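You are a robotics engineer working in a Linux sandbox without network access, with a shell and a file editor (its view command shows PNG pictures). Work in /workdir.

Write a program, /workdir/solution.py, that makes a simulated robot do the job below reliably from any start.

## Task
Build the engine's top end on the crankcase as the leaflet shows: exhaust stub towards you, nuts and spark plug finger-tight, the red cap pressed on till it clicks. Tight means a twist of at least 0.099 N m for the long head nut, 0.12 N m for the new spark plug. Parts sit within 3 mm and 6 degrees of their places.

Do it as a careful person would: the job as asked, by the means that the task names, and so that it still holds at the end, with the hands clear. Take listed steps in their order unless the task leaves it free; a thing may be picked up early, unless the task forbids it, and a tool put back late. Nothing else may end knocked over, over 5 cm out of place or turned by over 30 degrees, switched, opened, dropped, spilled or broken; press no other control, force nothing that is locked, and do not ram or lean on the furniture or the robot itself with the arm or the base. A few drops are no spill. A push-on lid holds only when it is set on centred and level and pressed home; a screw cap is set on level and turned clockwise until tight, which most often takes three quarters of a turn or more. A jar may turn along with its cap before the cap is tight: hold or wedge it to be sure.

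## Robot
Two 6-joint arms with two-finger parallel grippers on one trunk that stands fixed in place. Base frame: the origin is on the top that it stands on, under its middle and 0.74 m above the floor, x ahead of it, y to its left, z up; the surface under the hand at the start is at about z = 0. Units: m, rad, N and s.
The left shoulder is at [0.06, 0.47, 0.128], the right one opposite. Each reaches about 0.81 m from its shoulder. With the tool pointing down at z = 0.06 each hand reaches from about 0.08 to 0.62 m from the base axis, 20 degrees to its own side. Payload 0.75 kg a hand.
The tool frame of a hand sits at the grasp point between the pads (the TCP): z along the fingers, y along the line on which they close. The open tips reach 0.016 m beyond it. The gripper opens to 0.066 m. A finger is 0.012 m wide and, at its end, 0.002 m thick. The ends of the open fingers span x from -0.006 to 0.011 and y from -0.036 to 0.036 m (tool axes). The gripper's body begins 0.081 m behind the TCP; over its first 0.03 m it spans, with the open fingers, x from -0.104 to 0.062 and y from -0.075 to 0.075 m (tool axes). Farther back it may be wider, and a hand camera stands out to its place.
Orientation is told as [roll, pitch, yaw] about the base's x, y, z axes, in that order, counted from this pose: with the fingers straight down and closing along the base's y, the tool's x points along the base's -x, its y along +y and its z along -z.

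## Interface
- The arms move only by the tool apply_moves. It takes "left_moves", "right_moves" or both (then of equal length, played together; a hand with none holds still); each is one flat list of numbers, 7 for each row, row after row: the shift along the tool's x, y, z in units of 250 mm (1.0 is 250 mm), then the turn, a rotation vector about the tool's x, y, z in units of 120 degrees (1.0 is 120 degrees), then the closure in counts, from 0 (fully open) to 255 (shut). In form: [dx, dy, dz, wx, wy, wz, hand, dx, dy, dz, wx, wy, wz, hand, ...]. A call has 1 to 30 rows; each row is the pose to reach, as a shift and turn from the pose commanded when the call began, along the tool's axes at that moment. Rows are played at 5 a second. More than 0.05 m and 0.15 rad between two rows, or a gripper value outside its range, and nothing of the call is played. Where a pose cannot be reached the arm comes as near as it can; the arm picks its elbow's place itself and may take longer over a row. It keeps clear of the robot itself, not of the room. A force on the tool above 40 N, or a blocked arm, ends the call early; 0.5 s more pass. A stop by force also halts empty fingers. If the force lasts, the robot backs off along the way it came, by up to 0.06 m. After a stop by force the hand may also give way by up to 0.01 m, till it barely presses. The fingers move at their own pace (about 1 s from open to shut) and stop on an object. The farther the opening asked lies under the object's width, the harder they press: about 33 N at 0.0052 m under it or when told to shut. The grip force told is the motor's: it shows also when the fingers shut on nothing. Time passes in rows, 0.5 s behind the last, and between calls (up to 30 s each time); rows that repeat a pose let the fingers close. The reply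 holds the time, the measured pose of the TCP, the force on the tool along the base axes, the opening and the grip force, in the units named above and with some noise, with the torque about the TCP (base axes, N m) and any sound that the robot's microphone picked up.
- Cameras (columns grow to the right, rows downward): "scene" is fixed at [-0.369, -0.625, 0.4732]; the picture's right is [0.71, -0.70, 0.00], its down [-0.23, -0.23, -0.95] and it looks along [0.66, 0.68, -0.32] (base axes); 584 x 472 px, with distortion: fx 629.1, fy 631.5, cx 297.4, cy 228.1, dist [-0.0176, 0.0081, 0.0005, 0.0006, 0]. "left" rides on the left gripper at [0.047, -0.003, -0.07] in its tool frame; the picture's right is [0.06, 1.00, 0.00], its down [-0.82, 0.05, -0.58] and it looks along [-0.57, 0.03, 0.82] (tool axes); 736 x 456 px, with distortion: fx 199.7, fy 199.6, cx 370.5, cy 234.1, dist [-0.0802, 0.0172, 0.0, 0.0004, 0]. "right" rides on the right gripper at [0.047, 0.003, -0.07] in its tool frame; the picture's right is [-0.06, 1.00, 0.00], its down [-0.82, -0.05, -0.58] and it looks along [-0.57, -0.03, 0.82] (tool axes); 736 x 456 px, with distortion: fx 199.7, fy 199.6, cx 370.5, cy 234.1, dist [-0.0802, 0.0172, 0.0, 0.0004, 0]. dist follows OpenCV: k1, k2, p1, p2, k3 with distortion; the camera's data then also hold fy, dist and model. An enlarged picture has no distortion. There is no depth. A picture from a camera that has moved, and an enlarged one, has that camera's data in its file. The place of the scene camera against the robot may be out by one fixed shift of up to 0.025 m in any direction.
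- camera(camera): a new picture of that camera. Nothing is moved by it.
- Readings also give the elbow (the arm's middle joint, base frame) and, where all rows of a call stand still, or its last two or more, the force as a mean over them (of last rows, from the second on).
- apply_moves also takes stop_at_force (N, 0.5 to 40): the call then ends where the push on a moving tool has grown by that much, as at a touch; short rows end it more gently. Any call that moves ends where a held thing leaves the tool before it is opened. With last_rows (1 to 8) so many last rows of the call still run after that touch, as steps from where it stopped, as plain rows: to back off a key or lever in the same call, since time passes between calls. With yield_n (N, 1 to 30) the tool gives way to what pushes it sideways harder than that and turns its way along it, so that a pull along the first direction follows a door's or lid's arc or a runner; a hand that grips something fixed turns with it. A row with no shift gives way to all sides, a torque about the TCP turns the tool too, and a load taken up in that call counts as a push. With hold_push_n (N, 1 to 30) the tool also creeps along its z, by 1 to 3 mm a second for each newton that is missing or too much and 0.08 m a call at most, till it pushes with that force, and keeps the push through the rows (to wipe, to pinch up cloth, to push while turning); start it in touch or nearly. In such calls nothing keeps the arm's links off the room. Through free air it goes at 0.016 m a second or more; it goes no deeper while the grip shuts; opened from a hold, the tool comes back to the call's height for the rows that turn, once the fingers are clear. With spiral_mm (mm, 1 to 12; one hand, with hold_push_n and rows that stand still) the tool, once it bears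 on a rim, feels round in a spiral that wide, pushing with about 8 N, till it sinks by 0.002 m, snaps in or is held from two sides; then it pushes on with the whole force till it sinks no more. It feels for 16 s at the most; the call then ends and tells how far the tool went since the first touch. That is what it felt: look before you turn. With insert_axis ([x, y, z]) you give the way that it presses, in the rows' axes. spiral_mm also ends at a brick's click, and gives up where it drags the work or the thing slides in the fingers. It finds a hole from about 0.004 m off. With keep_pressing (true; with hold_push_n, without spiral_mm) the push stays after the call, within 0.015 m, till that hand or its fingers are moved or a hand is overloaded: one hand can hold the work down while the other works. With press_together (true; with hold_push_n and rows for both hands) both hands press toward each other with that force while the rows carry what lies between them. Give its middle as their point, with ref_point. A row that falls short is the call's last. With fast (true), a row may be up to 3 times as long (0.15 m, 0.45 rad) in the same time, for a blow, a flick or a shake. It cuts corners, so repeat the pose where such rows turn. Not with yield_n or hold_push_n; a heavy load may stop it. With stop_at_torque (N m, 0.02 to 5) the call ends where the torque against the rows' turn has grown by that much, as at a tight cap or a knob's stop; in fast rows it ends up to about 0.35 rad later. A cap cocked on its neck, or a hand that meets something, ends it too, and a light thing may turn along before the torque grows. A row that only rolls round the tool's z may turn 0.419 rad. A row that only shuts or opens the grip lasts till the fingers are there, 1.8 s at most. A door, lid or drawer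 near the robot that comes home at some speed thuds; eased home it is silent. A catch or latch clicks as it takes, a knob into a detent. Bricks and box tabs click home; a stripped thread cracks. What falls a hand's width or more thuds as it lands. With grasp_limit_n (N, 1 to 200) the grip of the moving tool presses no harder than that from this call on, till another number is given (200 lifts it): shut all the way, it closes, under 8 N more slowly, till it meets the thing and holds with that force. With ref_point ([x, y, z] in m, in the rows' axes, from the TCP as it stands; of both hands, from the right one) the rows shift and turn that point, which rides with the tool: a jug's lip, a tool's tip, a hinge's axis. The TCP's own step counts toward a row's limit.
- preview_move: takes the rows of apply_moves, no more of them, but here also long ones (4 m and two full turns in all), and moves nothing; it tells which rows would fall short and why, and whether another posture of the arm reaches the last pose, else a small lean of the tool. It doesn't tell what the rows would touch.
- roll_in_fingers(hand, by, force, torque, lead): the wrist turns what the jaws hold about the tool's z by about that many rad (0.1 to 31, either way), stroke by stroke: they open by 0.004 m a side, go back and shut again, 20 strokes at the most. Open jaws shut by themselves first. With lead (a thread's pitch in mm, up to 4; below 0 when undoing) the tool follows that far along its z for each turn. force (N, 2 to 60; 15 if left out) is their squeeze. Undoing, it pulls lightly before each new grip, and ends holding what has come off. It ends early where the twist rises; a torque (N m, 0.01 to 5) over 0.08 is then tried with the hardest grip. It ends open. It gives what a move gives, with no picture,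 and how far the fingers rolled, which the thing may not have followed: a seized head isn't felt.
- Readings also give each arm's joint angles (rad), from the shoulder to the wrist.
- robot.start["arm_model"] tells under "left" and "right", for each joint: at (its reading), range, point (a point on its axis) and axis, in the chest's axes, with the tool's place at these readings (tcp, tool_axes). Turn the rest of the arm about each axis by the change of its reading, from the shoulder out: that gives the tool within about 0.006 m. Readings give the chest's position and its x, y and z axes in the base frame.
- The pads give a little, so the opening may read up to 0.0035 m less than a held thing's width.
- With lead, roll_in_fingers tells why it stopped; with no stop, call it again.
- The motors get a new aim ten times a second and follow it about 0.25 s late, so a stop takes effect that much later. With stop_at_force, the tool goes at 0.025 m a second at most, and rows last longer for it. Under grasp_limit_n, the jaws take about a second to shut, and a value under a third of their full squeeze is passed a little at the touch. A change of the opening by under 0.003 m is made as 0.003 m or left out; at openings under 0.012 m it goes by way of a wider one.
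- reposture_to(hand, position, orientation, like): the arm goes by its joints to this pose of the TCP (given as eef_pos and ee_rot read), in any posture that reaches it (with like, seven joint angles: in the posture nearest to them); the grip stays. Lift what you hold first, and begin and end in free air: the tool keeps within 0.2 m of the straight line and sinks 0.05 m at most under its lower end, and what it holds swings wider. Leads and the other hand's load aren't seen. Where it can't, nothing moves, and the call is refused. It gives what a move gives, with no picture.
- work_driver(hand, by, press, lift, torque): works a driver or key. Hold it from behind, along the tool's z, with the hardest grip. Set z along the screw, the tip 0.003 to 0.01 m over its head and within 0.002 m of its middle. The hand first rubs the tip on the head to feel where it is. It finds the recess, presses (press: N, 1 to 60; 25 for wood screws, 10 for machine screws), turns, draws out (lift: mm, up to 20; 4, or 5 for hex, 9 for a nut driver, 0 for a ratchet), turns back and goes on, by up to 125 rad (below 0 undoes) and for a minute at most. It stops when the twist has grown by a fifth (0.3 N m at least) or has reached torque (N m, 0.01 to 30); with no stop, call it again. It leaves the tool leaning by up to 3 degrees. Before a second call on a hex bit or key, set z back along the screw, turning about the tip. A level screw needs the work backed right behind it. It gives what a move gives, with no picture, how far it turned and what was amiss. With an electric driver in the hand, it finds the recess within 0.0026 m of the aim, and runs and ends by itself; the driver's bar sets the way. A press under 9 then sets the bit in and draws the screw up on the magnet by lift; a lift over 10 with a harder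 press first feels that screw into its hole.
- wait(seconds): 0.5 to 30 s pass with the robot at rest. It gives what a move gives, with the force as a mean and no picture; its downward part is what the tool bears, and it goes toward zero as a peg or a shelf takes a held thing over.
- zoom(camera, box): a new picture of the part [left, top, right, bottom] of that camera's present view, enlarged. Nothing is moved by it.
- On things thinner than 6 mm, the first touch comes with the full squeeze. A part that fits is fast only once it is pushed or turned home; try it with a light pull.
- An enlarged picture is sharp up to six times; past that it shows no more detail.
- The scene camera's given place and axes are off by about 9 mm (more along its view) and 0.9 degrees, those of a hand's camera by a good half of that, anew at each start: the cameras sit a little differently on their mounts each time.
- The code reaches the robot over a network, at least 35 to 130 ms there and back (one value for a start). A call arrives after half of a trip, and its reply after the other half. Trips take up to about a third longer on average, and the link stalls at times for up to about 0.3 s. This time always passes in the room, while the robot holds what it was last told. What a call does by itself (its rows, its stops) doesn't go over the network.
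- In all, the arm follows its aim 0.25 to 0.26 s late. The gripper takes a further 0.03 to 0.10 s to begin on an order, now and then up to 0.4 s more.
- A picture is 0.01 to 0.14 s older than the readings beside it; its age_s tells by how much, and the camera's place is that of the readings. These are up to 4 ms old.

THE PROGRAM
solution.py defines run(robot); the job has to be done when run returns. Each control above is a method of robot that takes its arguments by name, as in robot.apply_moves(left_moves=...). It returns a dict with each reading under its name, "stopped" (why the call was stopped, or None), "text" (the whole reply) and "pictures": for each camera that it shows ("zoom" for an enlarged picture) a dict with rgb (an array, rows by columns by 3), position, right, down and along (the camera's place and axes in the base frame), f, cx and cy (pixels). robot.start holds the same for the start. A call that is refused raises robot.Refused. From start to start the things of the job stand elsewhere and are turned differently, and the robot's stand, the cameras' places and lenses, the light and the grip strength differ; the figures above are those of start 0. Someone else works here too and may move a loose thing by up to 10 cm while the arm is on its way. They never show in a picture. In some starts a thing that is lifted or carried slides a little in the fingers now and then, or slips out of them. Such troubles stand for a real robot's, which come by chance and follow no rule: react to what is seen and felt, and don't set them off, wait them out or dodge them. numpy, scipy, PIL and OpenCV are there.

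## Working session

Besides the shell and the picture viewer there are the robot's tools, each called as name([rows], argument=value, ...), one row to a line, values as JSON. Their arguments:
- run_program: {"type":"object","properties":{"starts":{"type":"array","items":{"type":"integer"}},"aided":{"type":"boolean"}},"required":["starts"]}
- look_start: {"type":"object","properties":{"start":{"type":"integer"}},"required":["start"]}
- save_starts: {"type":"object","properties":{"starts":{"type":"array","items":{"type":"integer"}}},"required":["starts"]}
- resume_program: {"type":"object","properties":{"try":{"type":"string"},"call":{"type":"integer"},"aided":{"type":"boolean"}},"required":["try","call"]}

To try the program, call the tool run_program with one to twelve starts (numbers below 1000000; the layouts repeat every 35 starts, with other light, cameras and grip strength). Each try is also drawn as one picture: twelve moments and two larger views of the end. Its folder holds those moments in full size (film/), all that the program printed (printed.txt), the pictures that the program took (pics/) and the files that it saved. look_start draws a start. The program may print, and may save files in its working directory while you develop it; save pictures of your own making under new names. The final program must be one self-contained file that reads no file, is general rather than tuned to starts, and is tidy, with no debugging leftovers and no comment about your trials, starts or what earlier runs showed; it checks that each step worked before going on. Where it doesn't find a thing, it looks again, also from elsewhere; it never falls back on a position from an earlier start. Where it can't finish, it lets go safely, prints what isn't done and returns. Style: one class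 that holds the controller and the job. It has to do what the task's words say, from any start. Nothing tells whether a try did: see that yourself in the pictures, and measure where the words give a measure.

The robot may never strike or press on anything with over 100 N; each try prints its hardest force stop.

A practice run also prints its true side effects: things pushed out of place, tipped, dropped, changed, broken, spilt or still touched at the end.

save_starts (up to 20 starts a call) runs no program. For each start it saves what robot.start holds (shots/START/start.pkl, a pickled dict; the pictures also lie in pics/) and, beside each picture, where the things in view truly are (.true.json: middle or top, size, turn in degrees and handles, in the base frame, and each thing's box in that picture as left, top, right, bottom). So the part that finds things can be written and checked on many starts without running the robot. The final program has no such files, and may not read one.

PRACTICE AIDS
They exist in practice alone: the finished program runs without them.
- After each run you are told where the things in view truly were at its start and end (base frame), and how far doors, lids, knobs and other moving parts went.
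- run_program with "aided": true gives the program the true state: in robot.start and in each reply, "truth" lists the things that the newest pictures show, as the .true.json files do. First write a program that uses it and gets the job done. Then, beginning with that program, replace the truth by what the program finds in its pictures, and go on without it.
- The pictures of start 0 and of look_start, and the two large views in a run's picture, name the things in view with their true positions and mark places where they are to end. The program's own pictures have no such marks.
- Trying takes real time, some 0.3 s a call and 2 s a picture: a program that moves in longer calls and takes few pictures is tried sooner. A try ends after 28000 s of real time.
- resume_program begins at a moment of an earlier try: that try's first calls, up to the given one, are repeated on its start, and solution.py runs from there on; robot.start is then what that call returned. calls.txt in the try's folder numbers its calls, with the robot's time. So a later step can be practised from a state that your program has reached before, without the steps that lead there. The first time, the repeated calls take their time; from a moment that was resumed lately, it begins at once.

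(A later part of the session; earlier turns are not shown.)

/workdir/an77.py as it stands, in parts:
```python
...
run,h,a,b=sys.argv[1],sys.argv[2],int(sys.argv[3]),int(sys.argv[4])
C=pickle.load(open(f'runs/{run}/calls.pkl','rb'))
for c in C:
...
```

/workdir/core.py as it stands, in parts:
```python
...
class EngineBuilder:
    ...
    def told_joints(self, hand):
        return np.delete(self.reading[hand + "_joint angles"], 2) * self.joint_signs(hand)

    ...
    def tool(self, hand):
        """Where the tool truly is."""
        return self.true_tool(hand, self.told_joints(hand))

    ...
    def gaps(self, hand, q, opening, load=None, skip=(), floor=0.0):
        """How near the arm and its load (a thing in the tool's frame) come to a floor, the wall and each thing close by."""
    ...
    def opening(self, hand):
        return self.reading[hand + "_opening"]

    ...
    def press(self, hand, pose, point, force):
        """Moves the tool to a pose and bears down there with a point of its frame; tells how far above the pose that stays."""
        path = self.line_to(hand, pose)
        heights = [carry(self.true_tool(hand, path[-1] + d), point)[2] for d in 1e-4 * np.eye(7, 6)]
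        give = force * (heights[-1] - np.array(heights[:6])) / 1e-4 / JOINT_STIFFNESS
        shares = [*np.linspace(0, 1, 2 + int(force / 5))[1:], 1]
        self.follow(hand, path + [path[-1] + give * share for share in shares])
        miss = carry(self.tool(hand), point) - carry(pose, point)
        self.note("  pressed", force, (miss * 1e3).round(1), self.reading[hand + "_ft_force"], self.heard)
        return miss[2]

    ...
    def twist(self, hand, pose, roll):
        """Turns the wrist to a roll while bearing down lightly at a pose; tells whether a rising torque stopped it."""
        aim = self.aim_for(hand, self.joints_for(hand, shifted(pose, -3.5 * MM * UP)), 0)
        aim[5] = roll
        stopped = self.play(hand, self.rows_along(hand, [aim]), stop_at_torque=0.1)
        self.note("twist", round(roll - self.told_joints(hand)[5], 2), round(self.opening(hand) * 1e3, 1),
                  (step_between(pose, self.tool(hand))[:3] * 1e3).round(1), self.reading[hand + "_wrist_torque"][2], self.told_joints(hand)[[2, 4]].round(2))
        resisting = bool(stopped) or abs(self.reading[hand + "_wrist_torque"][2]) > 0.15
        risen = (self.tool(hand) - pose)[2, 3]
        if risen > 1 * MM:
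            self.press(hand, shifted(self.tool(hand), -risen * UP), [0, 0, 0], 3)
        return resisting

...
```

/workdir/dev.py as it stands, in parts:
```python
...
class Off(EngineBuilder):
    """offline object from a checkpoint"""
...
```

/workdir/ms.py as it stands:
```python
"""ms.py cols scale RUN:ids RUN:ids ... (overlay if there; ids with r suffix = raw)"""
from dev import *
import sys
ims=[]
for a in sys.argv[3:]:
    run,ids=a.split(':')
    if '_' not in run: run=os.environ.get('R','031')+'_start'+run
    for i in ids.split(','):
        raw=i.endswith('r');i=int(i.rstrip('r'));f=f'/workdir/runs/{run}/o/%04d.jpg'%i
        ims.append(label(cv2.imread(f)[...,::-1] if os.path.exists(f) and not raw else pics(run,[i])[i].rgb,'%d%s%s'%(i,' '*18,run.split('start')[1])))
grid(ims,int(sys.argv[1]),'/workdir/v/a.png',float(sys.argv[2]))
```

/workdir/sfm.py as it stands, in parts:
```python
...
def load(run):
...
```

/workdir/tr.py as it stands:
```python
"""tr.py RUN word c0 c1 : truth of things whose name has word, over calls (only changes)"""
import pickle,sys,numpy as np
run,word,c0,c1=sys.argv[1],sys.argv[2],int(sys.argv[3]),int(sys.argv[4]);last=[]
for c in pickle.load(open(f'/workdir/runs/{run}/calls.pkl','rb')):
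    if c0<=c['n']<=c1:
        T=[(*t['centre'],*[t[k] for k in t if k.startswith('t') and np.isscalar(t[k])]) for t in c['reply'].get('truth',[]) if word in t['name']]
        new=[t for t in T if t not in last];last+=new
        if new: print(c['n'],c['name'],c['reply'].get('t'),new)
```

```bash
cd /workdir && rg() { awk -F'[][ ]' -v a=$2 -v b=$3 '$2>=a && $2<=b' runs/$1/log.txt | grep -v "colour\|CHECKP\|plan .* None" | sed -E 's/ +/ /g; s/\[ /[/g' | cut -c1-${W:-170}; }; declare -f rg > rg.sh; rg 044_start299 150 185; echo; rg 044_start299 352 385; grep "found dowel" runs/044_start299/log.txt | head -8
```

```text
[150 p58] pressed 32 [-0.5 0.4 -0.4] [4.3, -14.4, 33.8] 
[154 p59] look dowel [0.75, 0.38] [-0. -0.2 -0.6 3.6 -1.8 0. ]
[154 p59] over seat dowel True 0.4
[155 p59] ==== STEP 1 dowel
[155 p59] TRY dowel t 258.0 real 469 cpu 55
[158 p60] examine dowel [0.79, 0.79, 0.26, 0.26, 0.26, 0.24, 0.24, 0.28, 0.79] True [0.275 0.0331 0.0148]
[158 p60] plan dowel ('left', 6.05, 480, array([-1.32, 0.37, 1.99, 1.28, 0.58, -1.9 ]), array([-1.3 , 0.66, 1.48, -1.02, 0.86, 1.71]))
[158 p60] plan dowel ('right', 1.65, 168, array([1.52, 0.25, 1.97, -0.01, 0.91, 1.79]), array([1.01, 0.48, 1.24, -0.01, 1.4 , 1.8 ]))
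[158 p60] plan dowel ('right', 8.27, 504, array([1.43, 1.04, 0.72, -0.73, 1.67, 1.98]), array([0.77, 0.79, 1.24, 0.88, 0.7 , -1.37]))
[158 p60] plan dowel ('right', 5.02, 240, array([0.93, 1.01, 0.64, 0.03, 1.22, -0.12]), array([0.93, 0.36, 1.44, 0.22, 1.16, -0.97]))
[158 p60] plan dowel ('left', 6.14, 480, array([-1.32, 0.37, 1.99, 1.28, 0.58, -1.9 ]), array([-0.77, 0.2 , 2.34, -1.62, 0.57, 2.23]))
[158 p60] plan dowel ('right', 3.3, 264, array([1.27, 0.93, 0.79, -0.07, 1.15, 0.25]), array([0.93, 0.36, 1.44, 0.22, 1.16, -0.97]))
[158 p60] plan dowel ('left', 6.38, 480, array([-1.32, 0.37, 1.99, 1.28, 0.58, -1.9 ]), array([-1.01, 0.4 , 1.98, -1.23, 0.77, 2.02]))
[158 p60] plan dowel ('right', 1.7, 192, array([1.35, 0.64, 1.3 , -0.01, 1.18, -1. ]), array([1.01, 0.48, 1.24, -0.01, 1.4 , 1.8 ]))
[158 p60] plan dowel ('left', 6.33, 480, array([-1.32, 0.37, 1.99, 1.28, 0.58, -1.9 ]), array([-1.45, 0.51, 1.77, 1.2 , 0.32, -1.5 ]))
[158 p60] plan dowel ('right', 1.64, 168, array([1.29, 0.35, 1.8 , -0.01, 0.97, -1.32]), array([1.01, 0.48, 1.24, -0.01, 1.4 , 1.8 ]))
[161 p61] look dowel [0.79] [1.1 -0.6 -0.2 0. 0. 0. ]
[162 p61] stopped left stopped in row 11 (left hand): the force on the tool passed its limit at 42 N (the readings are from after the stop); the commanded pose is now the
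[163 p61] TROUBLE the left arm was stopped on its way 
[167 p61] TRY dowel t 286.1 real 501 cpu 62
[171 p62] examine dowel [0.75, 0.75, 0.23, 0.16, 0.28, 0.28, 0.27, 0.24, 0.75] True [0.485 -0.0107 0.0069]
[171 p62] plan dowel ('right', 3.27, 168, array([0.84, 0.94, 0.78, -0.02, 1.15, 0.05]), array([0.93, 0.36, 1.44, 0.22, 1.16, -0.97]))
[174 p63] look dowel [0.81] [-1.5 3.4 -0.1 0. 0. 0. ]
[176 p64] look dowel [0.83] [-0.4 -0.2 -0.5 0. 0. 0. ]
[176 p64] settled 0 [0.9 0.1 1.8 4.5 -0.6 0.8]
[179 p64] settled 2 [0.3 0.3 0.8 -0.5 -0.2 2.6]
[180 p65] look dowel [0.81] [0.2 0. -0.2 0. 0. 0. ]
[181 p65] closed 0.0083 [-0.7 -0.1 -0.4 -0.2 0.2 -2.7]
[184 p66] look dowel [0.75, 0.6, 0.73, 0.64] [-0.4 -0.1 -1.2 -10.4 -2.9 -0. ]
[185 p67] studs 0.61 [-1. 0.4 1.2 0.8 1. 1.8]

[352 p103] ==== STEP 5 dowel
[352 p103] TRY dowel t 542.8 real 916 cpu 91
[356 p104] examine dowel [0.81, 0.8, 0.28, 0.27, 0.22, 0.22, 0.29, 0.26, 0.81] True [0.2755 0.0337 0.0144]
[356 p104] plan dowel ('left', 6.39, 480, array([-1.37, 0.41, 2.07, 1.68, 0.7 , -2.32]), array([-0.55, 0.64, 1.66, -1.39, 0.83, 2.05]))
[356 p104] plan dowel ('left', 6.34, 216, array([-0.73, 0.7 , 1.23, -0.24, 1.07, -2.2 ]), array([-1.13, 0.7 , 0.73, 0.07, 1.49, 2.8 ]))
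[356 p104] plan dowel ('right', 8.46, 504, array([1.43, 1.05, 0.71, -0.73, 1.67, 1.98]), array([1.12, 0.38, 2.02, 0.88, 1.1 , -2.31]))
[356 p104] plan dowel ('right', 1.63, 168, array([1.52, 0.25, 1.97, -0.01, 0.91, 1.79]), array([1.02, 0.46, 1.11, -0.01, 1.55, -1.85]))
[356 p104] plan dowel ('left', 6.45, 480, array([-1.37, 0.41, 2.07, 1.68, 0.7 , -2.32]), array([-0.64, 0.61, 1.71, -0.88, 1.45, 2.4 ]))
[356 p104] plan dowel ('right', 3.41, 264, array([1.27, 0.93, 0.79, -0.07, 1.15, 0.25]), array([1.01, 0.27, 1.42, 0. , 1.17, -0.03]))
[356 p104] plan dowel ('left', 6.42, 480, array([-1.37, 0.41, 2.07, 1.68, 0.7 , -2.32]), array([-0.53, 0.63, 1.67, -0.97, 1.37, 2.32]))
[356 p104] plan dowel ('left', 6.18, 216, array([-0.79, 0.43, 1.7 , -0.33, 1.05, -1.4 ]), array([-1.13, 0.7 , 0.73, 0.07, 1.49, 2.8 ]))
[356 p104] plan dowel ('left', 6.4, 480, array([-1.37, 0.41, 2.07, 1.68, 0.7 , -2.32]), array([-0.45, 0.65, 1.63, -1.06, 1.27, 2.22]))
[356 p104] plan dowel ('left', 6.19, 216, array([-0.71, 0.47, 1.63, -0.31, 0.97, -1.85]), array([-1.13, 0.7 , 0.73, 0.07, 1.49, 2.8 ]))
[356 p104] plan dowel ('left', 6.4, 480, array([-1.37, 0.41, 2.07, 1.68, 0.7 , -2.32]), array([-1.02, 0.53, 1.86, 1.45, 0.8 , -2.19]))
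[356 p104] plan dowel ('left', 6.23, 216, array([-0.83, 0.59, 1.42, 0.25, 1.05, 1.92]), array([-1.13, 0.7 , 0.73, 0.07, 1.49, 2.8 ]))
[356 p104] plan dowel ('left', 7.24, 480, array([-1.32, 0.37, 1.99, 1.29, 0.58, -1.9 ]), array([-1.08, 0.33, 2.1 , -1.48, 0.55, 2.03]))
[356 p104] plan dowel ('right', 1.99, 216, array([1.35, 0.64, 1.31, -0.01, 1.17, -1.53]), array([1.02, 0.46, 1.11, -0.01, 1.55, -1.85]))
[359 p105] look dowel [0.59] [0.4 -0.6 0. 0. 0. 0. ]
[360 p105] stopped left stopped in row 22 (left hand): the force on the tool passed its limit at 42 N (the readings are from after the stop); the commanded pose is now th
[361 p105] TROUBLE the left arm was stopped on its way 
[365 p105] TRY dowel t 581.0 real 957 cpu 100
[368 p106] examine dowel [0.78, 0.77, 0.22, 0.27, 0.27, 0.21, 0.25, 0.25, 0.78] True [0.275 0.0334 0.0142]
[368 p106] plan dowel ('left', 6.56, 456, array([-1.37, 0.41, 2.07, 1.68, 0.7 , -2.32]), array([-0.55, 0.64, 1.66, -1.39, 0.83, 2.05]))
[368 p106] plan dowel ('left', 6.34, 216, array([-0.73, 0.7 , 1.23, -0.24, 1.07, -2.2 ]), array([-1.13, 0.7 , 0.73, 0.07, 1.49, 2.8 ]))
[368 p106] plan dowel ('right', 8.55, 480, array([1.43, 1.05, 0.72, -0.73, 1.67, 1.98]), array([1.12, 0.38, 2.02, 0.88, 1.1 , -2.31]))
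[368 p106] plan dowel ('right', 1.63, 168, array([1.52, 0.25, 1.97, -0.01, 0.91, 1.79]), array([1.02, 0.46, 1.11, -0.01, 1.55, -1.85]))
[368 p106] plan dowel ('left', 6.63, 456, array([-1.37, 0.41, 2.07, 1.68, 0.7 , -2.32]), array([-0.64, 0.61, 1.71, -0.88, 1.45, 2.4 ]))
[368 p106] plan dowel ('right', 3.41, 264, array([1.27, 0.93, 0.79, -0.07, 1.15, 0.25]), array([1.01, 0.27, 1.42, 0. , 1.17, -0.03]))
[368 p106] plan dowel ('left', 6.59, 456, array([-1.37, 0.41, 2.07, 1.68, 0.7 , -2.32]), array([-0.53, 0.63, 1.67, -0.97, 1.37, 2.32]))
[368 p106] plan dowel ('left', 6.18, 216, array([-0.79, 0.43, 1.7 , -0.33, 1.05, -1.4 ]), array([-1.13, 0.7 , 0.73, 0.07, 1.49, 2.8 ]))
[368 p106] plan dowel ('left', 6.57, 456, array([-1.37, 0.41, 2.07, 1.68, 0.7 , -2.32]), array([-0.45, 0.65, 1.63, -1.06, 1.27, 2.22]))
[368 p106] plan dowel ('left', 6.19, 216, array([-0.71, 0.47, 1.63, -0.31, 0.97, -1.85]), array([-1.13, 0.7 , 0.73, 0.07, 1.49, 2.8 ]))
[368 p106] plan dowel ('left', 6.57, 456, array([-1.37, 0.41, 2.07, 1.68, 0.7 , -2.32]), array([-1.02, 0.53, 1.86, 1.45, 0.8 , -2.19]))
[368 p106] plan dowel ('left', 6.23, 216, array([-0.83, 0.59, 1.42, 0.25, 1.05, 1.92]), array([-1.13, 0.7 , 0.73, 0.07, 1.49, 2.8 ]))
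[368 p106] plan dowel ('left', 8.7, 480, array([-1.37, 0.41, 2.07, 1.68, 0.7 , -2.32]), array([-0.96, 0.45, 2.03, -1.49, 0.88, 2.32]))
[368 p106] plan dowel ('right', 1.99, 216, array([1.35, 0.64, 1.31, -0.01, 1.17, -1.53]), array([1.02, 0.46, 1.11, -0.01, 1.55, -1.85]))
[368 p106] plan dowel ('right', 8.55, 480, array([1.43, 1.05, 0.72, -0.73, 1.67, 1.98]), array([1.65, 0.35, 2.08, -1.1 , 0.89, 2.19]))
[368 p106] plan dowel ('right', 1.83, 168, array([1.29, 0.35, 1.81, -0.01, 0.96, -1.84]), array([1.02, 0.46, 1.11, -0.01, 1.55, -1.85]))
[371 p107] look dowel [0.0] [0. 0. 0. 0. 0. 0.]
[371 p107] TROUBLE the dowel is no longer where it was 
[375 p107] TRY dowel t 607.5 real 987 cpu 108
[378 p108] examine dowel [0.77, 0.75, 0.24, 0.25, 0.2, 0.21, 0.25, 0.3, 0.77] True [0.275 0.0338 0.014 ]
[378 p108] plan dowel ('left', 6.85, 456, array([-1.27, 0.35, 2.18, 2.18, 0.52, -2.56]), array([-0.55, 0.64, 1.66, -1.39, 0.83, 2.05]))
[378 p108] plan dowel ('left', 6.34, 216, array([-0.73, 0.7 , 1.23, -0.24, 1.07, -2.2 ]), array([-1.13, 0.7 , 0.73, 0.07, 1.49, 2.8 ]))
[378 p108] plan dowel ('right', 8.36, 480, array([1.43, 1.05, 0.71, -0.73, 1.67, 1.98]), array([1.12, 0.38, 2.02, 0.88, 1.1 , -2.31]))
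[378 p108] plan dowel ('right', 1.63, 168, array([1.52, 0.25, 1.97, -0.01, 0.91, 1.79]), array([1.02, 0.46, 1.11, -0.01, 1.55, -1.85]))
[378 p108] plan dowel ('left', 6.91, 456, array([-1.27, 0.35, 2.18, 2.18, 0.52, -2.56]), array([-0.64, 0.61, 1.71, -0.88, 1.45, 2.4 ]))
[378 p108] plan dowel ('right', 3.41, 264, array([1.27, 0.93, 0.79, -0.07, 1.15, 0.25]), array([1.01, 0.27, 1.42, 0. , 1.17, -0.03]))
[378 p108] plan dowel ('left', 6.88, 456, array([-1.27, 0.35, 2.18, 2.18, 0.52, -2.56]), array([-0.53, 0.63, 1.67, -0.97, 1.37, 2.32]))
[378 p108] plan dowel ('left', 6.18, 216, array([-0.79, 0.43, 1.7 , -0.33, 1.05, -1.4 ]), array([-1.13, 0.7 , 0.73, 0.07, 1.49, 2.8 ]))
[378 p108] plan dowel ('left', 6.85, 456, array([-1.27, 0.35, 2.18, 2.18, 0.52, -2.56]), array([-0.45, 0.65, 1.63, -1.06, 1.27, 2.22]))
[378 p108] plan dowel ('left', 6.19, 216, array([-0.71, 0.47, 1.63, -0.31, 0.97, -1.85]), array([-1.13, 0.7 , 0.73, 0.07, 1.49, 2.8 ]))
[378 p108] plan dowel ('left', 6.86, 456, array([-1.27, 0.35, 2.18, 2.18, 0.52, -2.56]), array([-1.02, 0.53, 1.86, 1.45, 0.8 , -2.19]))
[378 p108] plan dowel ('left', 6.23, 216, array([-0.83, 0.59, 1.42, 0.25, 1.05, 1.92]), array([-1.13, 0.7 , 0.73, 0.07, 1.49, 2.8 ]))
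[378 p108] plan dowel ('right', 8.87, 480, array([1.43, 1.05, 0.71, -0.73, 1.67, 1.98]), array([1.54, 0.43, 1.94, -1.33, 0.51, 1.88]))
[378 p108] plan dowel ('right', 1.99, 216, array([1.35, 0.64, 1.31, -0.01, 1.17, -1.53]), array([1.02, 0.46, 1.11, -0.01, 1.55, -1.85]))
[382 p109] look dowel [0.81] [-0. -0.5 0. 0. 0. 0. ]
[384 p110] look dowel [0.74] [0.6 -0.1 1. 0. 0. 0. ]
[103 p48]   found dowel True 1.0 0.59 True [ 0.3627 -0.3364  0.0072]
[103 p48]   found dowel True 0.92 0.54 True [0.2755 0.0328 0.015 ]
[103 p48]   found dowel True 0.9 0.5 True [ 0.4831 -0.0092  0.007 ]
[103 p48]   found dowel True 0.89 0.55 True [ 0.3149 -0.3067  0.0159]
```

```bash
cd /workdir && cat > an92.py <<'E'
from dev import *
import sys
run,ck,c0,c1,hand=sys.argv[1],sys.argv[2],int(sys.argv[3]),int(sys.argv[4]),sys.argv[5]
b=Off(run,ck)
for c in pickle.load(open(f'runs/{run}/calls.pkl','rb')):
    if c0<=c['n']<=c1 and c['name'] not in('zoom','camera'):
        b.reading=c['reply'];q=b.told_joints(hand);T=b.tool(hand)
        print(c['n'],c['name'],len(c['args'].get(hand+'_moves',[]))//7,'q',q.round(2),'p',(T[:3,3]*1e3).round(),'z',T[:3,2].round(2),'F',c['reply'][hand+'_ft_force'],c['reply'][hand+'_wrist_torque'],'gap',np.sort(b.gaps(hand,q,b.opening(hand))*1e3)[:2].round(1))
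        if c['reply']['stopped']: print('    ',c['reply']['stopped'], c['reply']['text'][-420:].replace('\n',' | '))
E
ls runs/044_start299 | tr '\n' ' '; python an92.py 044_start299 t2 158 167 left; python an92.py 044_start299 t7 356 365 left
```

```text
calls.pkl calls.txt calls_full.txt film film.png log.txt o p pics printed.txt solution.py state_ready.pkl state_t1.pkl state_t10.pkl state_t11.pkl state_t12.pkl state_t13.pkl state_t14.pkl state_t15.pkl state_t16.pkl state_t17.pkl state_t18.pkl state_t19.pkl state_t2.pkl state_t20.pkl state_t21.pkl state_t3.pkl state_t4.pkl state_t5.pkl state_t6.pkl state_t7.pkl state_t8.pkl state_t9.pkl Traceback (most recent call last):
  File "/workdir/an92.py", line 4, in <module>
    b=Off(run,ck)
  File "/workdir/dev.py", line 54, in __init__
    s.__dict__.update(pickle.load(open(f'/workdir/runs/{run}/state_{name}.pkl','rb')))
                      ~~~~~~~~~~~^^^^^^^^^^^^^^^^^^^^^^^^^^^^^^^^^^^^^^^^^^^^^^^^^^^^
AttributeError: Can't get attribute 'Refused' on <module '__main__' from '/workdir/an92.py'>
Traceback (most recent call last):
  File "/workdir/an92.py", line 4, in <module>
    b=Off(run,ck)
  File "/workdir/dev.py", line 54, in __init__
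    s.__dict__.update(pickle.load(open(f'/workdir/runs/{run}/state_{name}.pkl','rb')))
                      ~~~~~~~~~~~^^^^^^^^^^^^^^^^^^^^^^^^^^^^^^^^^^^^^^^^^^^^^^^^^^^^
AttributeError: Can't get attribute 'Refused' on <module '__main__' from '/workdir/an92.py'>
```

```bash
cd /workdir && cat >> dev.py <<'E'
import __main__
if not hasattr(__main__,'Refused'):
    class Refused(Exception): pass
    __main__.Refused=Refused
E
python an92.py 044_start299 t2 158 167 left; python an92.py 044_start299 t7 356 365 left
```

```text
159 apply_moves 1 q [-0.86  0.2   1.56 -0.88  1.12 -1.74] p [266.  14. 225.] z [-0.29 -0.7  -0.65] F [-4.2, 5.2, 0.7] [-0.05, 0.15, -0.03] gap [ 41.7 184.5]
160 apply_moves 22 q [-1.32  0.22  1.92  0.98  0.68 -1.53] p [269.  35. 102.] z [ 0.61 -0.35 -0.71] F [0.3, -3.0, 5.3] [0.24, -0.04, 0.3] gap [14.1 17.6]
162 apply_moves 11 q [-1.33  0.3   1.99  1.23  0.61 -1.83] p [270.  35.  61.] z [ 0.63 -0.37 -0.69] F [-2.9, 7.0, 2.1] [-0.27, 0.14, -0.39] gap [ 0.8 12.4]
     stopped in row 11 (left hand): the force on the tool passed its limit at 42 N (the readings are from after the stop); the commanded pose is now the measured one 52, 0.016] | right_elbow: [-0.025, -0.471, 0.4219] | left joints allow a turn about the tool's z of: [4.887, -1.222] | chest position: [0.0002, -0.0, 0.1281] | chest axes: [[1.0, 0.0, 0.0001], [0.0, 1.0, 0.0], [-0.0001, 0.0, 1.0]] | stops so far: 1, the hardest at 42 N | stopped in row 11 (left hand): the force on the tool passed its limit at 42 N (the readings are from after the stop); the commanded pose is now the measured one
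163 reposture_to 0 q [-1.33  0.3   1.99  1.22  0.61 -1.83] p [270.  36.  61.] z [ 0.63 -0.37 -0.69] F [-1.2, -1.4, 1.4] [-0.09, 0.1, -0.3] gap [ 1.1 12.6]
164 reposture_to 0 q [-1.33  0.3   1.99  1.23  0.61 -1.84] p [270.  36.  60.] z [ 0.63 -0.37 -0.69] F [-0.6, -2.5, 0.7] [-0.09, 0.19, -0.01] gap [ 1. 13.]
165 apply_moves 7 q [-1.32  0.2   1.94  1.03  0.67 -1.6 ] p [270.  37. 107.] z [ 0.63 -0.37 -0.69] F [1.0, 1.0, -8.4] [-0.2, 0.05, -0.35] gap [15.1 19.5]
166 reposture_to 0 q [-1.32  0.2   1.94  1.03  0.67 -1.6 ] p [270.  36. 108.] z [ 0.63 -0.37 -0.69] F [1.2, 0.8, -8.5] [-0.23, 0.05, -0.32] gap [14.8 19.9]
167 apply_moves 0 q [-1.32  0.2   1.94  1.03  0.67 -1.6 ] p [270.  36. 108.] z [ 0.63 -0.37 -0.69] F [0.6, -0.1, -9.9] [-0.24, 0.02, -0.33] gap [14.8 19.9]
357 apply_moves 1 q [-0.83  0.36  1.3  -0.9   1.49 -1.51] p [260.  17. 229.] z [-0.53 -0.55 -0.64] F [-10.9, 10.4, -4.2] [0.01, -0.21, 0.15] gap [ 45.7 183.6]
358 apply_moves 27 q [-1.32  0.11  1.83  0.8   0.79 -1.29] p [267.  36. 166.] z [ 0.61 -0.36 -0.71] F [-0.4, -1.8, 5.4] [0.23, 0.07, 0.34] gap [13.4 15.2]
360 apply_moves 22 q [-1.33  0.3   1.98  1.23  0.6  -1.83] p [268.  32.  62.] z [ 0.62 -0.38 -0.68] F [-2.4, 6.4, 2.5] [-0.25, 0.14, -0.4] gap [-2.2  1.9]
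     stopped in row 22 (left hand): the force on the tool passed its limit at 42 N (the readings are from after the stop); the commanded pose is now the measured one 58, 0.003] | right_elbow: [-0.0251, -0.47, 0.4221] | left joints allow a turn about the tool's z of: [4.887, -1.222] | chest position: [0.0002, -0.0, 0.1281] | chest axes: [[1.0, 0.0, 0.0001], [0.0, 1.0, 0.0], [-0.0001, 0.0, 1.0]] | stops so far: 4, the hardest at 42 N | stopped in row 22 (left hand): the force on the tool passed its limit at 42 N (the readings are from after the stop); the commanded pose is now the measured one
361 reposture_to 0 q [-1.33  0.3   1.98  1.22  0.6  -1.83] p [268.  33.  62.] z [ 0.62 -0.38 -0.69] F [-3.0, 2.9, -2.0] [0.14, -0.23, 0.15] gap [-2.2  2. ]
362 reposture_to 0 q [-1.33  0.3   1.98  1.22  0.6  -1.83] p [268.  32.  61.] z [ 0.62 -0.38 -0.69] F [-3.4, 1.8, -3.2] [0.26, -0.3, 0.2] gap [-2.4  2.1]
363 apply_moves 17 q [-1.32  0.08  1.79  0.78  0.81 -1.27] p [269.  32. 196.] z [ 0.62 -0.39 -0.68] F [0.6, 0.2, -9.1] [-0.25, -0.12, -0.26] gap [15.1 39.7]
364 reposture_to 0 q [-1.32  0.07  1.79  0.78  0.81 -1.27] p [269.  32. 198.] z [ 0.62 -0.4  -0.68] F [1.4, -1.0, -8.5] [-0.25, -0.11, -0.25] gap [15.4 42.2]
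365 apply_moves 0 q [-1.32  0.07  1.79  0.78  0.81 -1.27] p [269.  32. 198.] z [ 0.62 -0.4  -0.68] F [1.5, -0.8, -8.1] [-0.28, -0.09, -0.27] gap [15.4 42.2]
```

```bash
cd /workdir && source rg.sh; rg 044_start293 926 960 | grep -v "plan " ; echo; rg 044_start293 1236 1310 | grep -v "plan \|found\|settled"; echo;  rg 044_start293 1480 1525 | grep -v "found"| tail -32
```

```text
[928 p234] examine nut [0.58, 0.18, 0.17, 0.57, 0.33, 0.46, 0.58] False [0.1542 -0.0697 0.0076]
[932 p235] look nut [0.74] [1.3 1.9 -0.5 10.5 11. -4.2]
[934 p236] look nut [0.01] [-0.2 -0.1 -0. -0.5 0.2 1. ]
[934 p236] TROUBLE the nut is no longer where it was 
[938 p236] TRY nut t 1436.4 real 2485 cpu 142
[941 p237] examine nut [0.49, 0.21, 0.1, 0.49, 0.4, 0.32, 0.51] False [0.1373 -0.3628 0.0082]
[944 p238] look nut [0.0] [0. 0. 0. 0. 0. 0.]
[944 p238] TROUBLE the nut is no longer where it was 
[948 p238] TRY nut t 1457.7 real 2509 cpu 146
[951 p239] examine nut [0.01, 0.01, 0.01, 0.01, 0.01, 0.01, 0.01] False [0.1546 -0.0677 0.0076]

[1236 p299] lowered [0. 2.3 9.8] [1.2, 5.2, 22.4]
[1238 p300] look nut [0.87, 0.78, 0.36, 0.25] [-0. -0.2 0.1 -196.2 -7.2 0.7]
[1244 p300] lowered [-0.4 -0.8 6.5] [3.6, 7.4, 15.5]
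[1245 p300] lowered [-0.4 1.7 9.9] [3.9, 4.0, 26.3]
[1255 p300] lowered [0.8 0.5 5.3] [6.3, 9.3, 13.4]
[1256 p300] lowered [0.7 0.9 9.2] [5.3, 7.4, 16.0]
[1258 p301] look nut [0.59, 0.21, 0.48, 0.15] [-0.2 -0.2 -2.1 67.3 -12.6 -16.9]
[1265 p301] lowered [-0.3 0.4 2.8] [5.6, 11.4, 12.2]
[1266 p302] look nut [0.61, 0.51, 0.5, 0.19] [0.1 -0. 0.1 0.3 0.1 -12.6]
[1269 p303] hexagon 0.21 * [-28.8 -24.2 174.6] 0.72
[1275 p303] twist 0.01 0.0 [0.6 0.9 -5.4] 0.03 [1.2 1.56]
[1278 p304] hexagon 0.24 0 [-28.3 -24.3 169.5] 0.02
[1280 p305] studs 0.57 [-0.5 0.1 -0.7 -0.8 1.3 -3.5]
[1281 p306] look nut [0.33, 0.3] [0.4 0.1 -0.3 2. -7.6 -29.7]
[1281 p306] over seat nut False 0.7
[1284 p307] studs 0.33 [0. 0.2 0.6 -0.4 -0.2 -2.3]
[1285 p308] look nut [0.31, 0.26] [-0.2 -1. 0.8 1.1 -3.3 112.9]
[1285 p308] over seat nut False 1.8
[1285 p308] TROUBLE the nut is not in its place on the engine 
[1289 p308] TRY nut t 1992.3 real 3277 cpu 184

[1491 p357] look plug [0.57] [1.9 -2.3 0.9 11. 11.5 2.1]
[1493 p358] look plug [0.52] [-0.5 0.3 -0.6 -5.7 3.1 2.9]
[1493 p358] settled 0 [-0.7 -0.3 0.5 -3.7 0.4 0.6]
[1498 p358] settled 4 [-0.1 -0.1 -0.5 -1.3 4.9 4. ]
[1499 p359] look plug [0.56] [0.7 0.4 0. 3.5 -3. -3.7]
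[1500 p359] closed 0.0159 [-0.1 0.6 0.6 1.9 1.9 1. ]
[1501 p359] TROUBLE the fingers missed the plug 
[1505 p359] TRY plug t 2338.5 real 3774 cpu 209
[1508 p360] examine plug [0.28, 0.12, 0.13, 0.28, 0.3, 0.28, 0.51, 0.54] False [0.4524 -0.2027 0.0208]
[1508 p360] plan plug ('right', 5.33, 144, array([0.76, 0.9 , 0.9 , -0.34, 1.79, 2.43]), array([1.48, 0.25, 2.28, -2.58, 0.35, -0.41]))
[1508 p360] plan plug ('right', 2.2, 36, array([1.4 , 0.53, 1.46, 0.02, 1.14, -0.44]), array([1.08, 0.51, 0.94, 0.02, 1.67, 0.01]))
[1508 p360] plan plug ('right', 16.88, 168, array([0.77, 0.92, 0.87, -0.34, 1.8 , -0.71]), array([1.37, 0.37, 2.04, 2.65, 0.22, -2.76]))
[1508 p360] plan plug ('right', 2.17, 36, array([1.42, 0.74, 1.09, 0.02, 1.31, 0.36]), array([1.08, 0.51, 0.94, 0.02, 1.67, 0.01]))
[1508 p360] plan plug ('right', 3.9, 144, array([0.77, 0.92, 0.87, -0.34, 1.8 , -0.71]), array([0.62, 0.76, 1.3 , 1.15, 0.96, -1.81]))
[1508 p360] plan plug ('right', 4.19, 144, array([0.77, 0.92, 0.87, -0.34, 1.8 , -0.71]), array([1.73, 0.22, 2.3 , -1.58, 0.74, 2.31]))
[1508 p360] plan plug ('right', 2.01, 36, array([1.38, 0.36, 1.75, 0.02, 1.02, -2.04]), array([1.08, 0.51, 0.94, 0.02, 1.67, 0.01]))
[1508 p360] plan plug ('right', 4.17, 144, array([0.77, 0.92, 0.87, -0.34, 1.8 , -0.71]), array([0.71, 0.89, 1.03, 1.09, 0.95, -1.63]))
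[1508 p360] plan plug ('right', 5.23, 144, array([0.77, 0.92, 0.87, -0.34, 1.8 , -0.71]), array([0.81, 1.02, 0.78, 1. , 0.93, -1.43]))
[1508 p360] plan plug ('right', 4.38, 144, array([0.77, 0.92, 0.87, -0.34, 1.8 , -0.71]), array([1.33, 0.87, 1.09, -1.05, 0.77, 1.48]))
[1508 p360] plan plug ('right', 23.43, 192, array([0.79, 1.06, 0.67, -0.46, 2. , 2.39]), array([1.32, 0.65, 1.41, 0.95, 0.81, 1.56]))
[1508 p360] plan plug ('right', 4.97, 144, array([0.77, 0.92, 0.87, -0.34, 1.8 , -0.71]), array([1.3 , 1. , 0.83, -0.83, 0.6 , 1.07]))
[1508 p360] plan plug ('right', 3.94, 144, array([0.77, 0.92, 0.87, -0.34, 1.8 , -0.71]), array([1.04, 0.37, 2.03, 1.02, 1.24, -2.39]))
[1508 p360] plan plug ('right', 2.01, 24, array([1.52, 0.23, 1.96, 0.02, 0.95, 0.2 ]), array([1.08, 0.51, 0.94, 0.02, 1.67, 0.01]))
[1511 p361] look plug [0.58] [-0.8 2.6 0.9 -3.6 7.6 0. ]
[1513 p362] look plug [0.57] [0.7 0. 0. -6.2 8.3 -0.1]
[1513 p362] settled 0 [-0. 0.4 1.2 -12.7 9.6 1.9]
[1517 p362] settled 3 [0.2 0.5 -0.3 12.5 1.3 -1.1]
[1518 p363] look plug [0.56] [-0.3 0.3 -0.6 -8.2 8.1 2.3]
[1519 p363] closed 0.0098 [-1.3 0.2 0.5 -7.4 -3.2 -6.8]
[1522 p364] look plug [0.42, 0.33, 0.33, 0.13] [-0.1 -0.4 -0. -7.3 6.9 9.8]
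[1524 p364] settled 1 [-1.2 0.3 1.5 4.5 4.2 5. ]
[1525 p364] pressed 1.5 [0.3 0.2 0.1] [-1.3, -3.7, 8.4] 
```

```bash
cd /workdir && source rg.sh; rg 044_start293 1200 1236 | grep -v "plan \|found"; python tr.py 044_start293 nut 1195 1310 | cut -c1-260; R=044 python ms.py 4 0.5 293:297,298,299,300,301,302,303,304,306,308,236,238
```

```text
[1200 p291] pressed 1.5 [0.7 1.2 0.9] [-1.5, 0.4, 18.6] 
[1206 p292] examine nut [0.2, 0.27, 0.15, 0.27, 0.14, 0.77] True [0.1224 -0.0639 0.012 ]
[1210 p293] look nut [0.6] [0.8 0.7 1. 0. 0. -25.6]
[1212 p294] look nut [0.69] [-0.2 0.5 0.2 0. 0. 11.2]
[1215 p294] settled 3 [1.7 -0. -0.6 6.5 -13.6 5.8]
[1217 p294] settled 1 [-0.1 -0.4 0.5 -3. -1.9 2.4]
[1218 p295] look nut [0.66] [-0.2 0.4 -0.2 0. 0. -1.5]
[1219 p295] closed 0.0122 [0.1 -0.2 -0.3 -0.3 -3.6 -0.9]
[1222 p296] look nut [0.77, 0.66, 0.7, 0.61] [-0.3 -0. -1.1 -14.5 2.1 -1.2]
[1223 p297] studs 0.6 [-1. 1.1 0.5 0.2 0.6 -3.9]
[1228 p297] settled 3 [-1. 0.1 1.7 0.2 5.5 4.3]
[1229 p298] look nut [0.83, 0.71, 0.74, 0.2] [0. 0.1 -0.1 0.8 -0.6 -0.9]
[1230 p299] studs 0.29 [-0.3 0.7 -0.7 -0.8 -0.8 3.9]
[1234 p299] settled 4 [0.6 0. 0. -2.3 -1.4 -1.2]
[1235 p299] lowered [0.5 0.7 7.8] [5.4, 11.5, 18.6]
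[1236 p299] lowered [0. 2.3 9.8] [1.2, 5.2, 22.4]
1195 zoom None [(0.267, -0.002, 0.174, 180), (0.323, -0.058, 0.174, 180), (0.323, -0.002, 0.174, 0), (0.125, -0.062, 0.088, 1)]
1196 apply_moves 1882.3 [(0.124, -0.063, 0.012, 3)]
1197 reposture_to 1883.1 [(0.123, -0.063, 0.013, 3)]
1199 reposture_to 1884.8 [(0.123, -0.062, 0.014, 4)]
1200 apply_moves 1886.0 [(0.124, -0.061, 0.012, 1)]
1202 apply_moves 1887.8 [(0.124, -0.061, 0.012, 0)]
1220 apply_moves 1922.0 [(0.124, -0.06, 0.101, 0)]
1221 apply_moves 1928.0 [(0.296, -0.03, 0.193, 2)]
1222 zoom None [(0.296, -0.031, 0.192, 2)]
1224 apply_moves 1929.7 [(0.267, -0.054, 0.196, 1)]
1225 apply_moves 1930.5 [(0.268, -0.055, 0.188, 1)]
1226 reposture_to 1931.3 [(0.266, -0.058, 0.186, 1)]
1227 reposture_to 1932.2 [(0.268, -0.054, 0.186, 1)]
1228 reposture_to 1933.0 [(0.268, -0.056, 0.186, 1)]
1231 reposture_to 1934.3 [(0.267, -0.056, 0.185, 1)]
1232 reposture_to 1935.1 [(0.267, -0.055, 0.185, 4)]
1233 reposture_to 1936.0 [(0.267, -0.057, 0.185, 4)]
1234 reposture_to 1936.8 [(0.266, -0.056, 0.186, 4)]
1235 reposture_to 1937.6 [(0.266, -0.055, 0.185, 3)]
1236 reposture_to 1938.5 [(0.266, -0.054, 0.185, 8)]
1237 apply_moves 1939.5 [(0.268, -0.056, 0.187, 13)]
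1239 apply_moves 1940.7 [(0.267, -0.058, 0.181, 0)]
1240 reposture_to 1941.5 [(0.267, -0.059, 0.184, 2)]
1241 reposture_to 1942.4 [(0.265, -0.062, 0.187, 3)]
1242 reposture_to 1943.2 [(0.267, -0.059, 0.189, 3)]
1243 reposture_to 1944.1 [(0.266, -0.059, 0.189, 3)]
1244 reposture_to 1944.9 [(0.265, -0.06, 0.186, 4)]
1245 reposture_to 1945.8 [(0.266, -0.059, 0.186, 0)]
1246 apply_moves 1946.8 [(0.266, -0.063, 0.187, 2)]
1247 reposture_to 1947.6 [(0.266, -0.063, 0.189, 2)]
1248 reposture_to 1948.5 [(0.267, -0.061, 0.189, 2)]
1250 reposture_to 1950.1 [(0.268, -0.06, 0.191, 1)]
1251 reposture_to 1951.0 [(0.267, -0.063, 0.187, 2)]
1252 reposture_to 1951.8 [(0.266, -0.062, 0.19, 2)]
1253 reposture_to 1952.6 [(0.268, -0.061, 0.189, 2)]
1255 reposture_to 1954.3 [(0.267, -0.061, 0.186, 1)]
1256 reposture_to 1955.2 [(0.267, -0.061, 0.186, 0)]
1257 apply_moves 1956.2 [(0.268, -0.06, 0.188, 2)]
1259 reposture_to 1957.2 [(0.268, -0.059, 0.186, 5)]
1260 reposture_to 1958.1 [(0.268, -0.06, 0.19, 5)]
1261 reposture_to 1958.9 [(0.268, -0.059, 0.193, 5)]
1262 reposture_to 1959.7 [(0.267, -0.06, 0.193, 5)]
1263 reposture_to 1960.5 [(0.268, -0.058, 0.193, 5)]
1268 apply_moves 1964.4 [(0.196, -0.267, 0.01, 88)]
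1269 zoom None [(0.19, -0.274, 0.008, 91)]
1270 reposture_to 1967.1 [(0.191, -0.273, 0.007, 90)]
```

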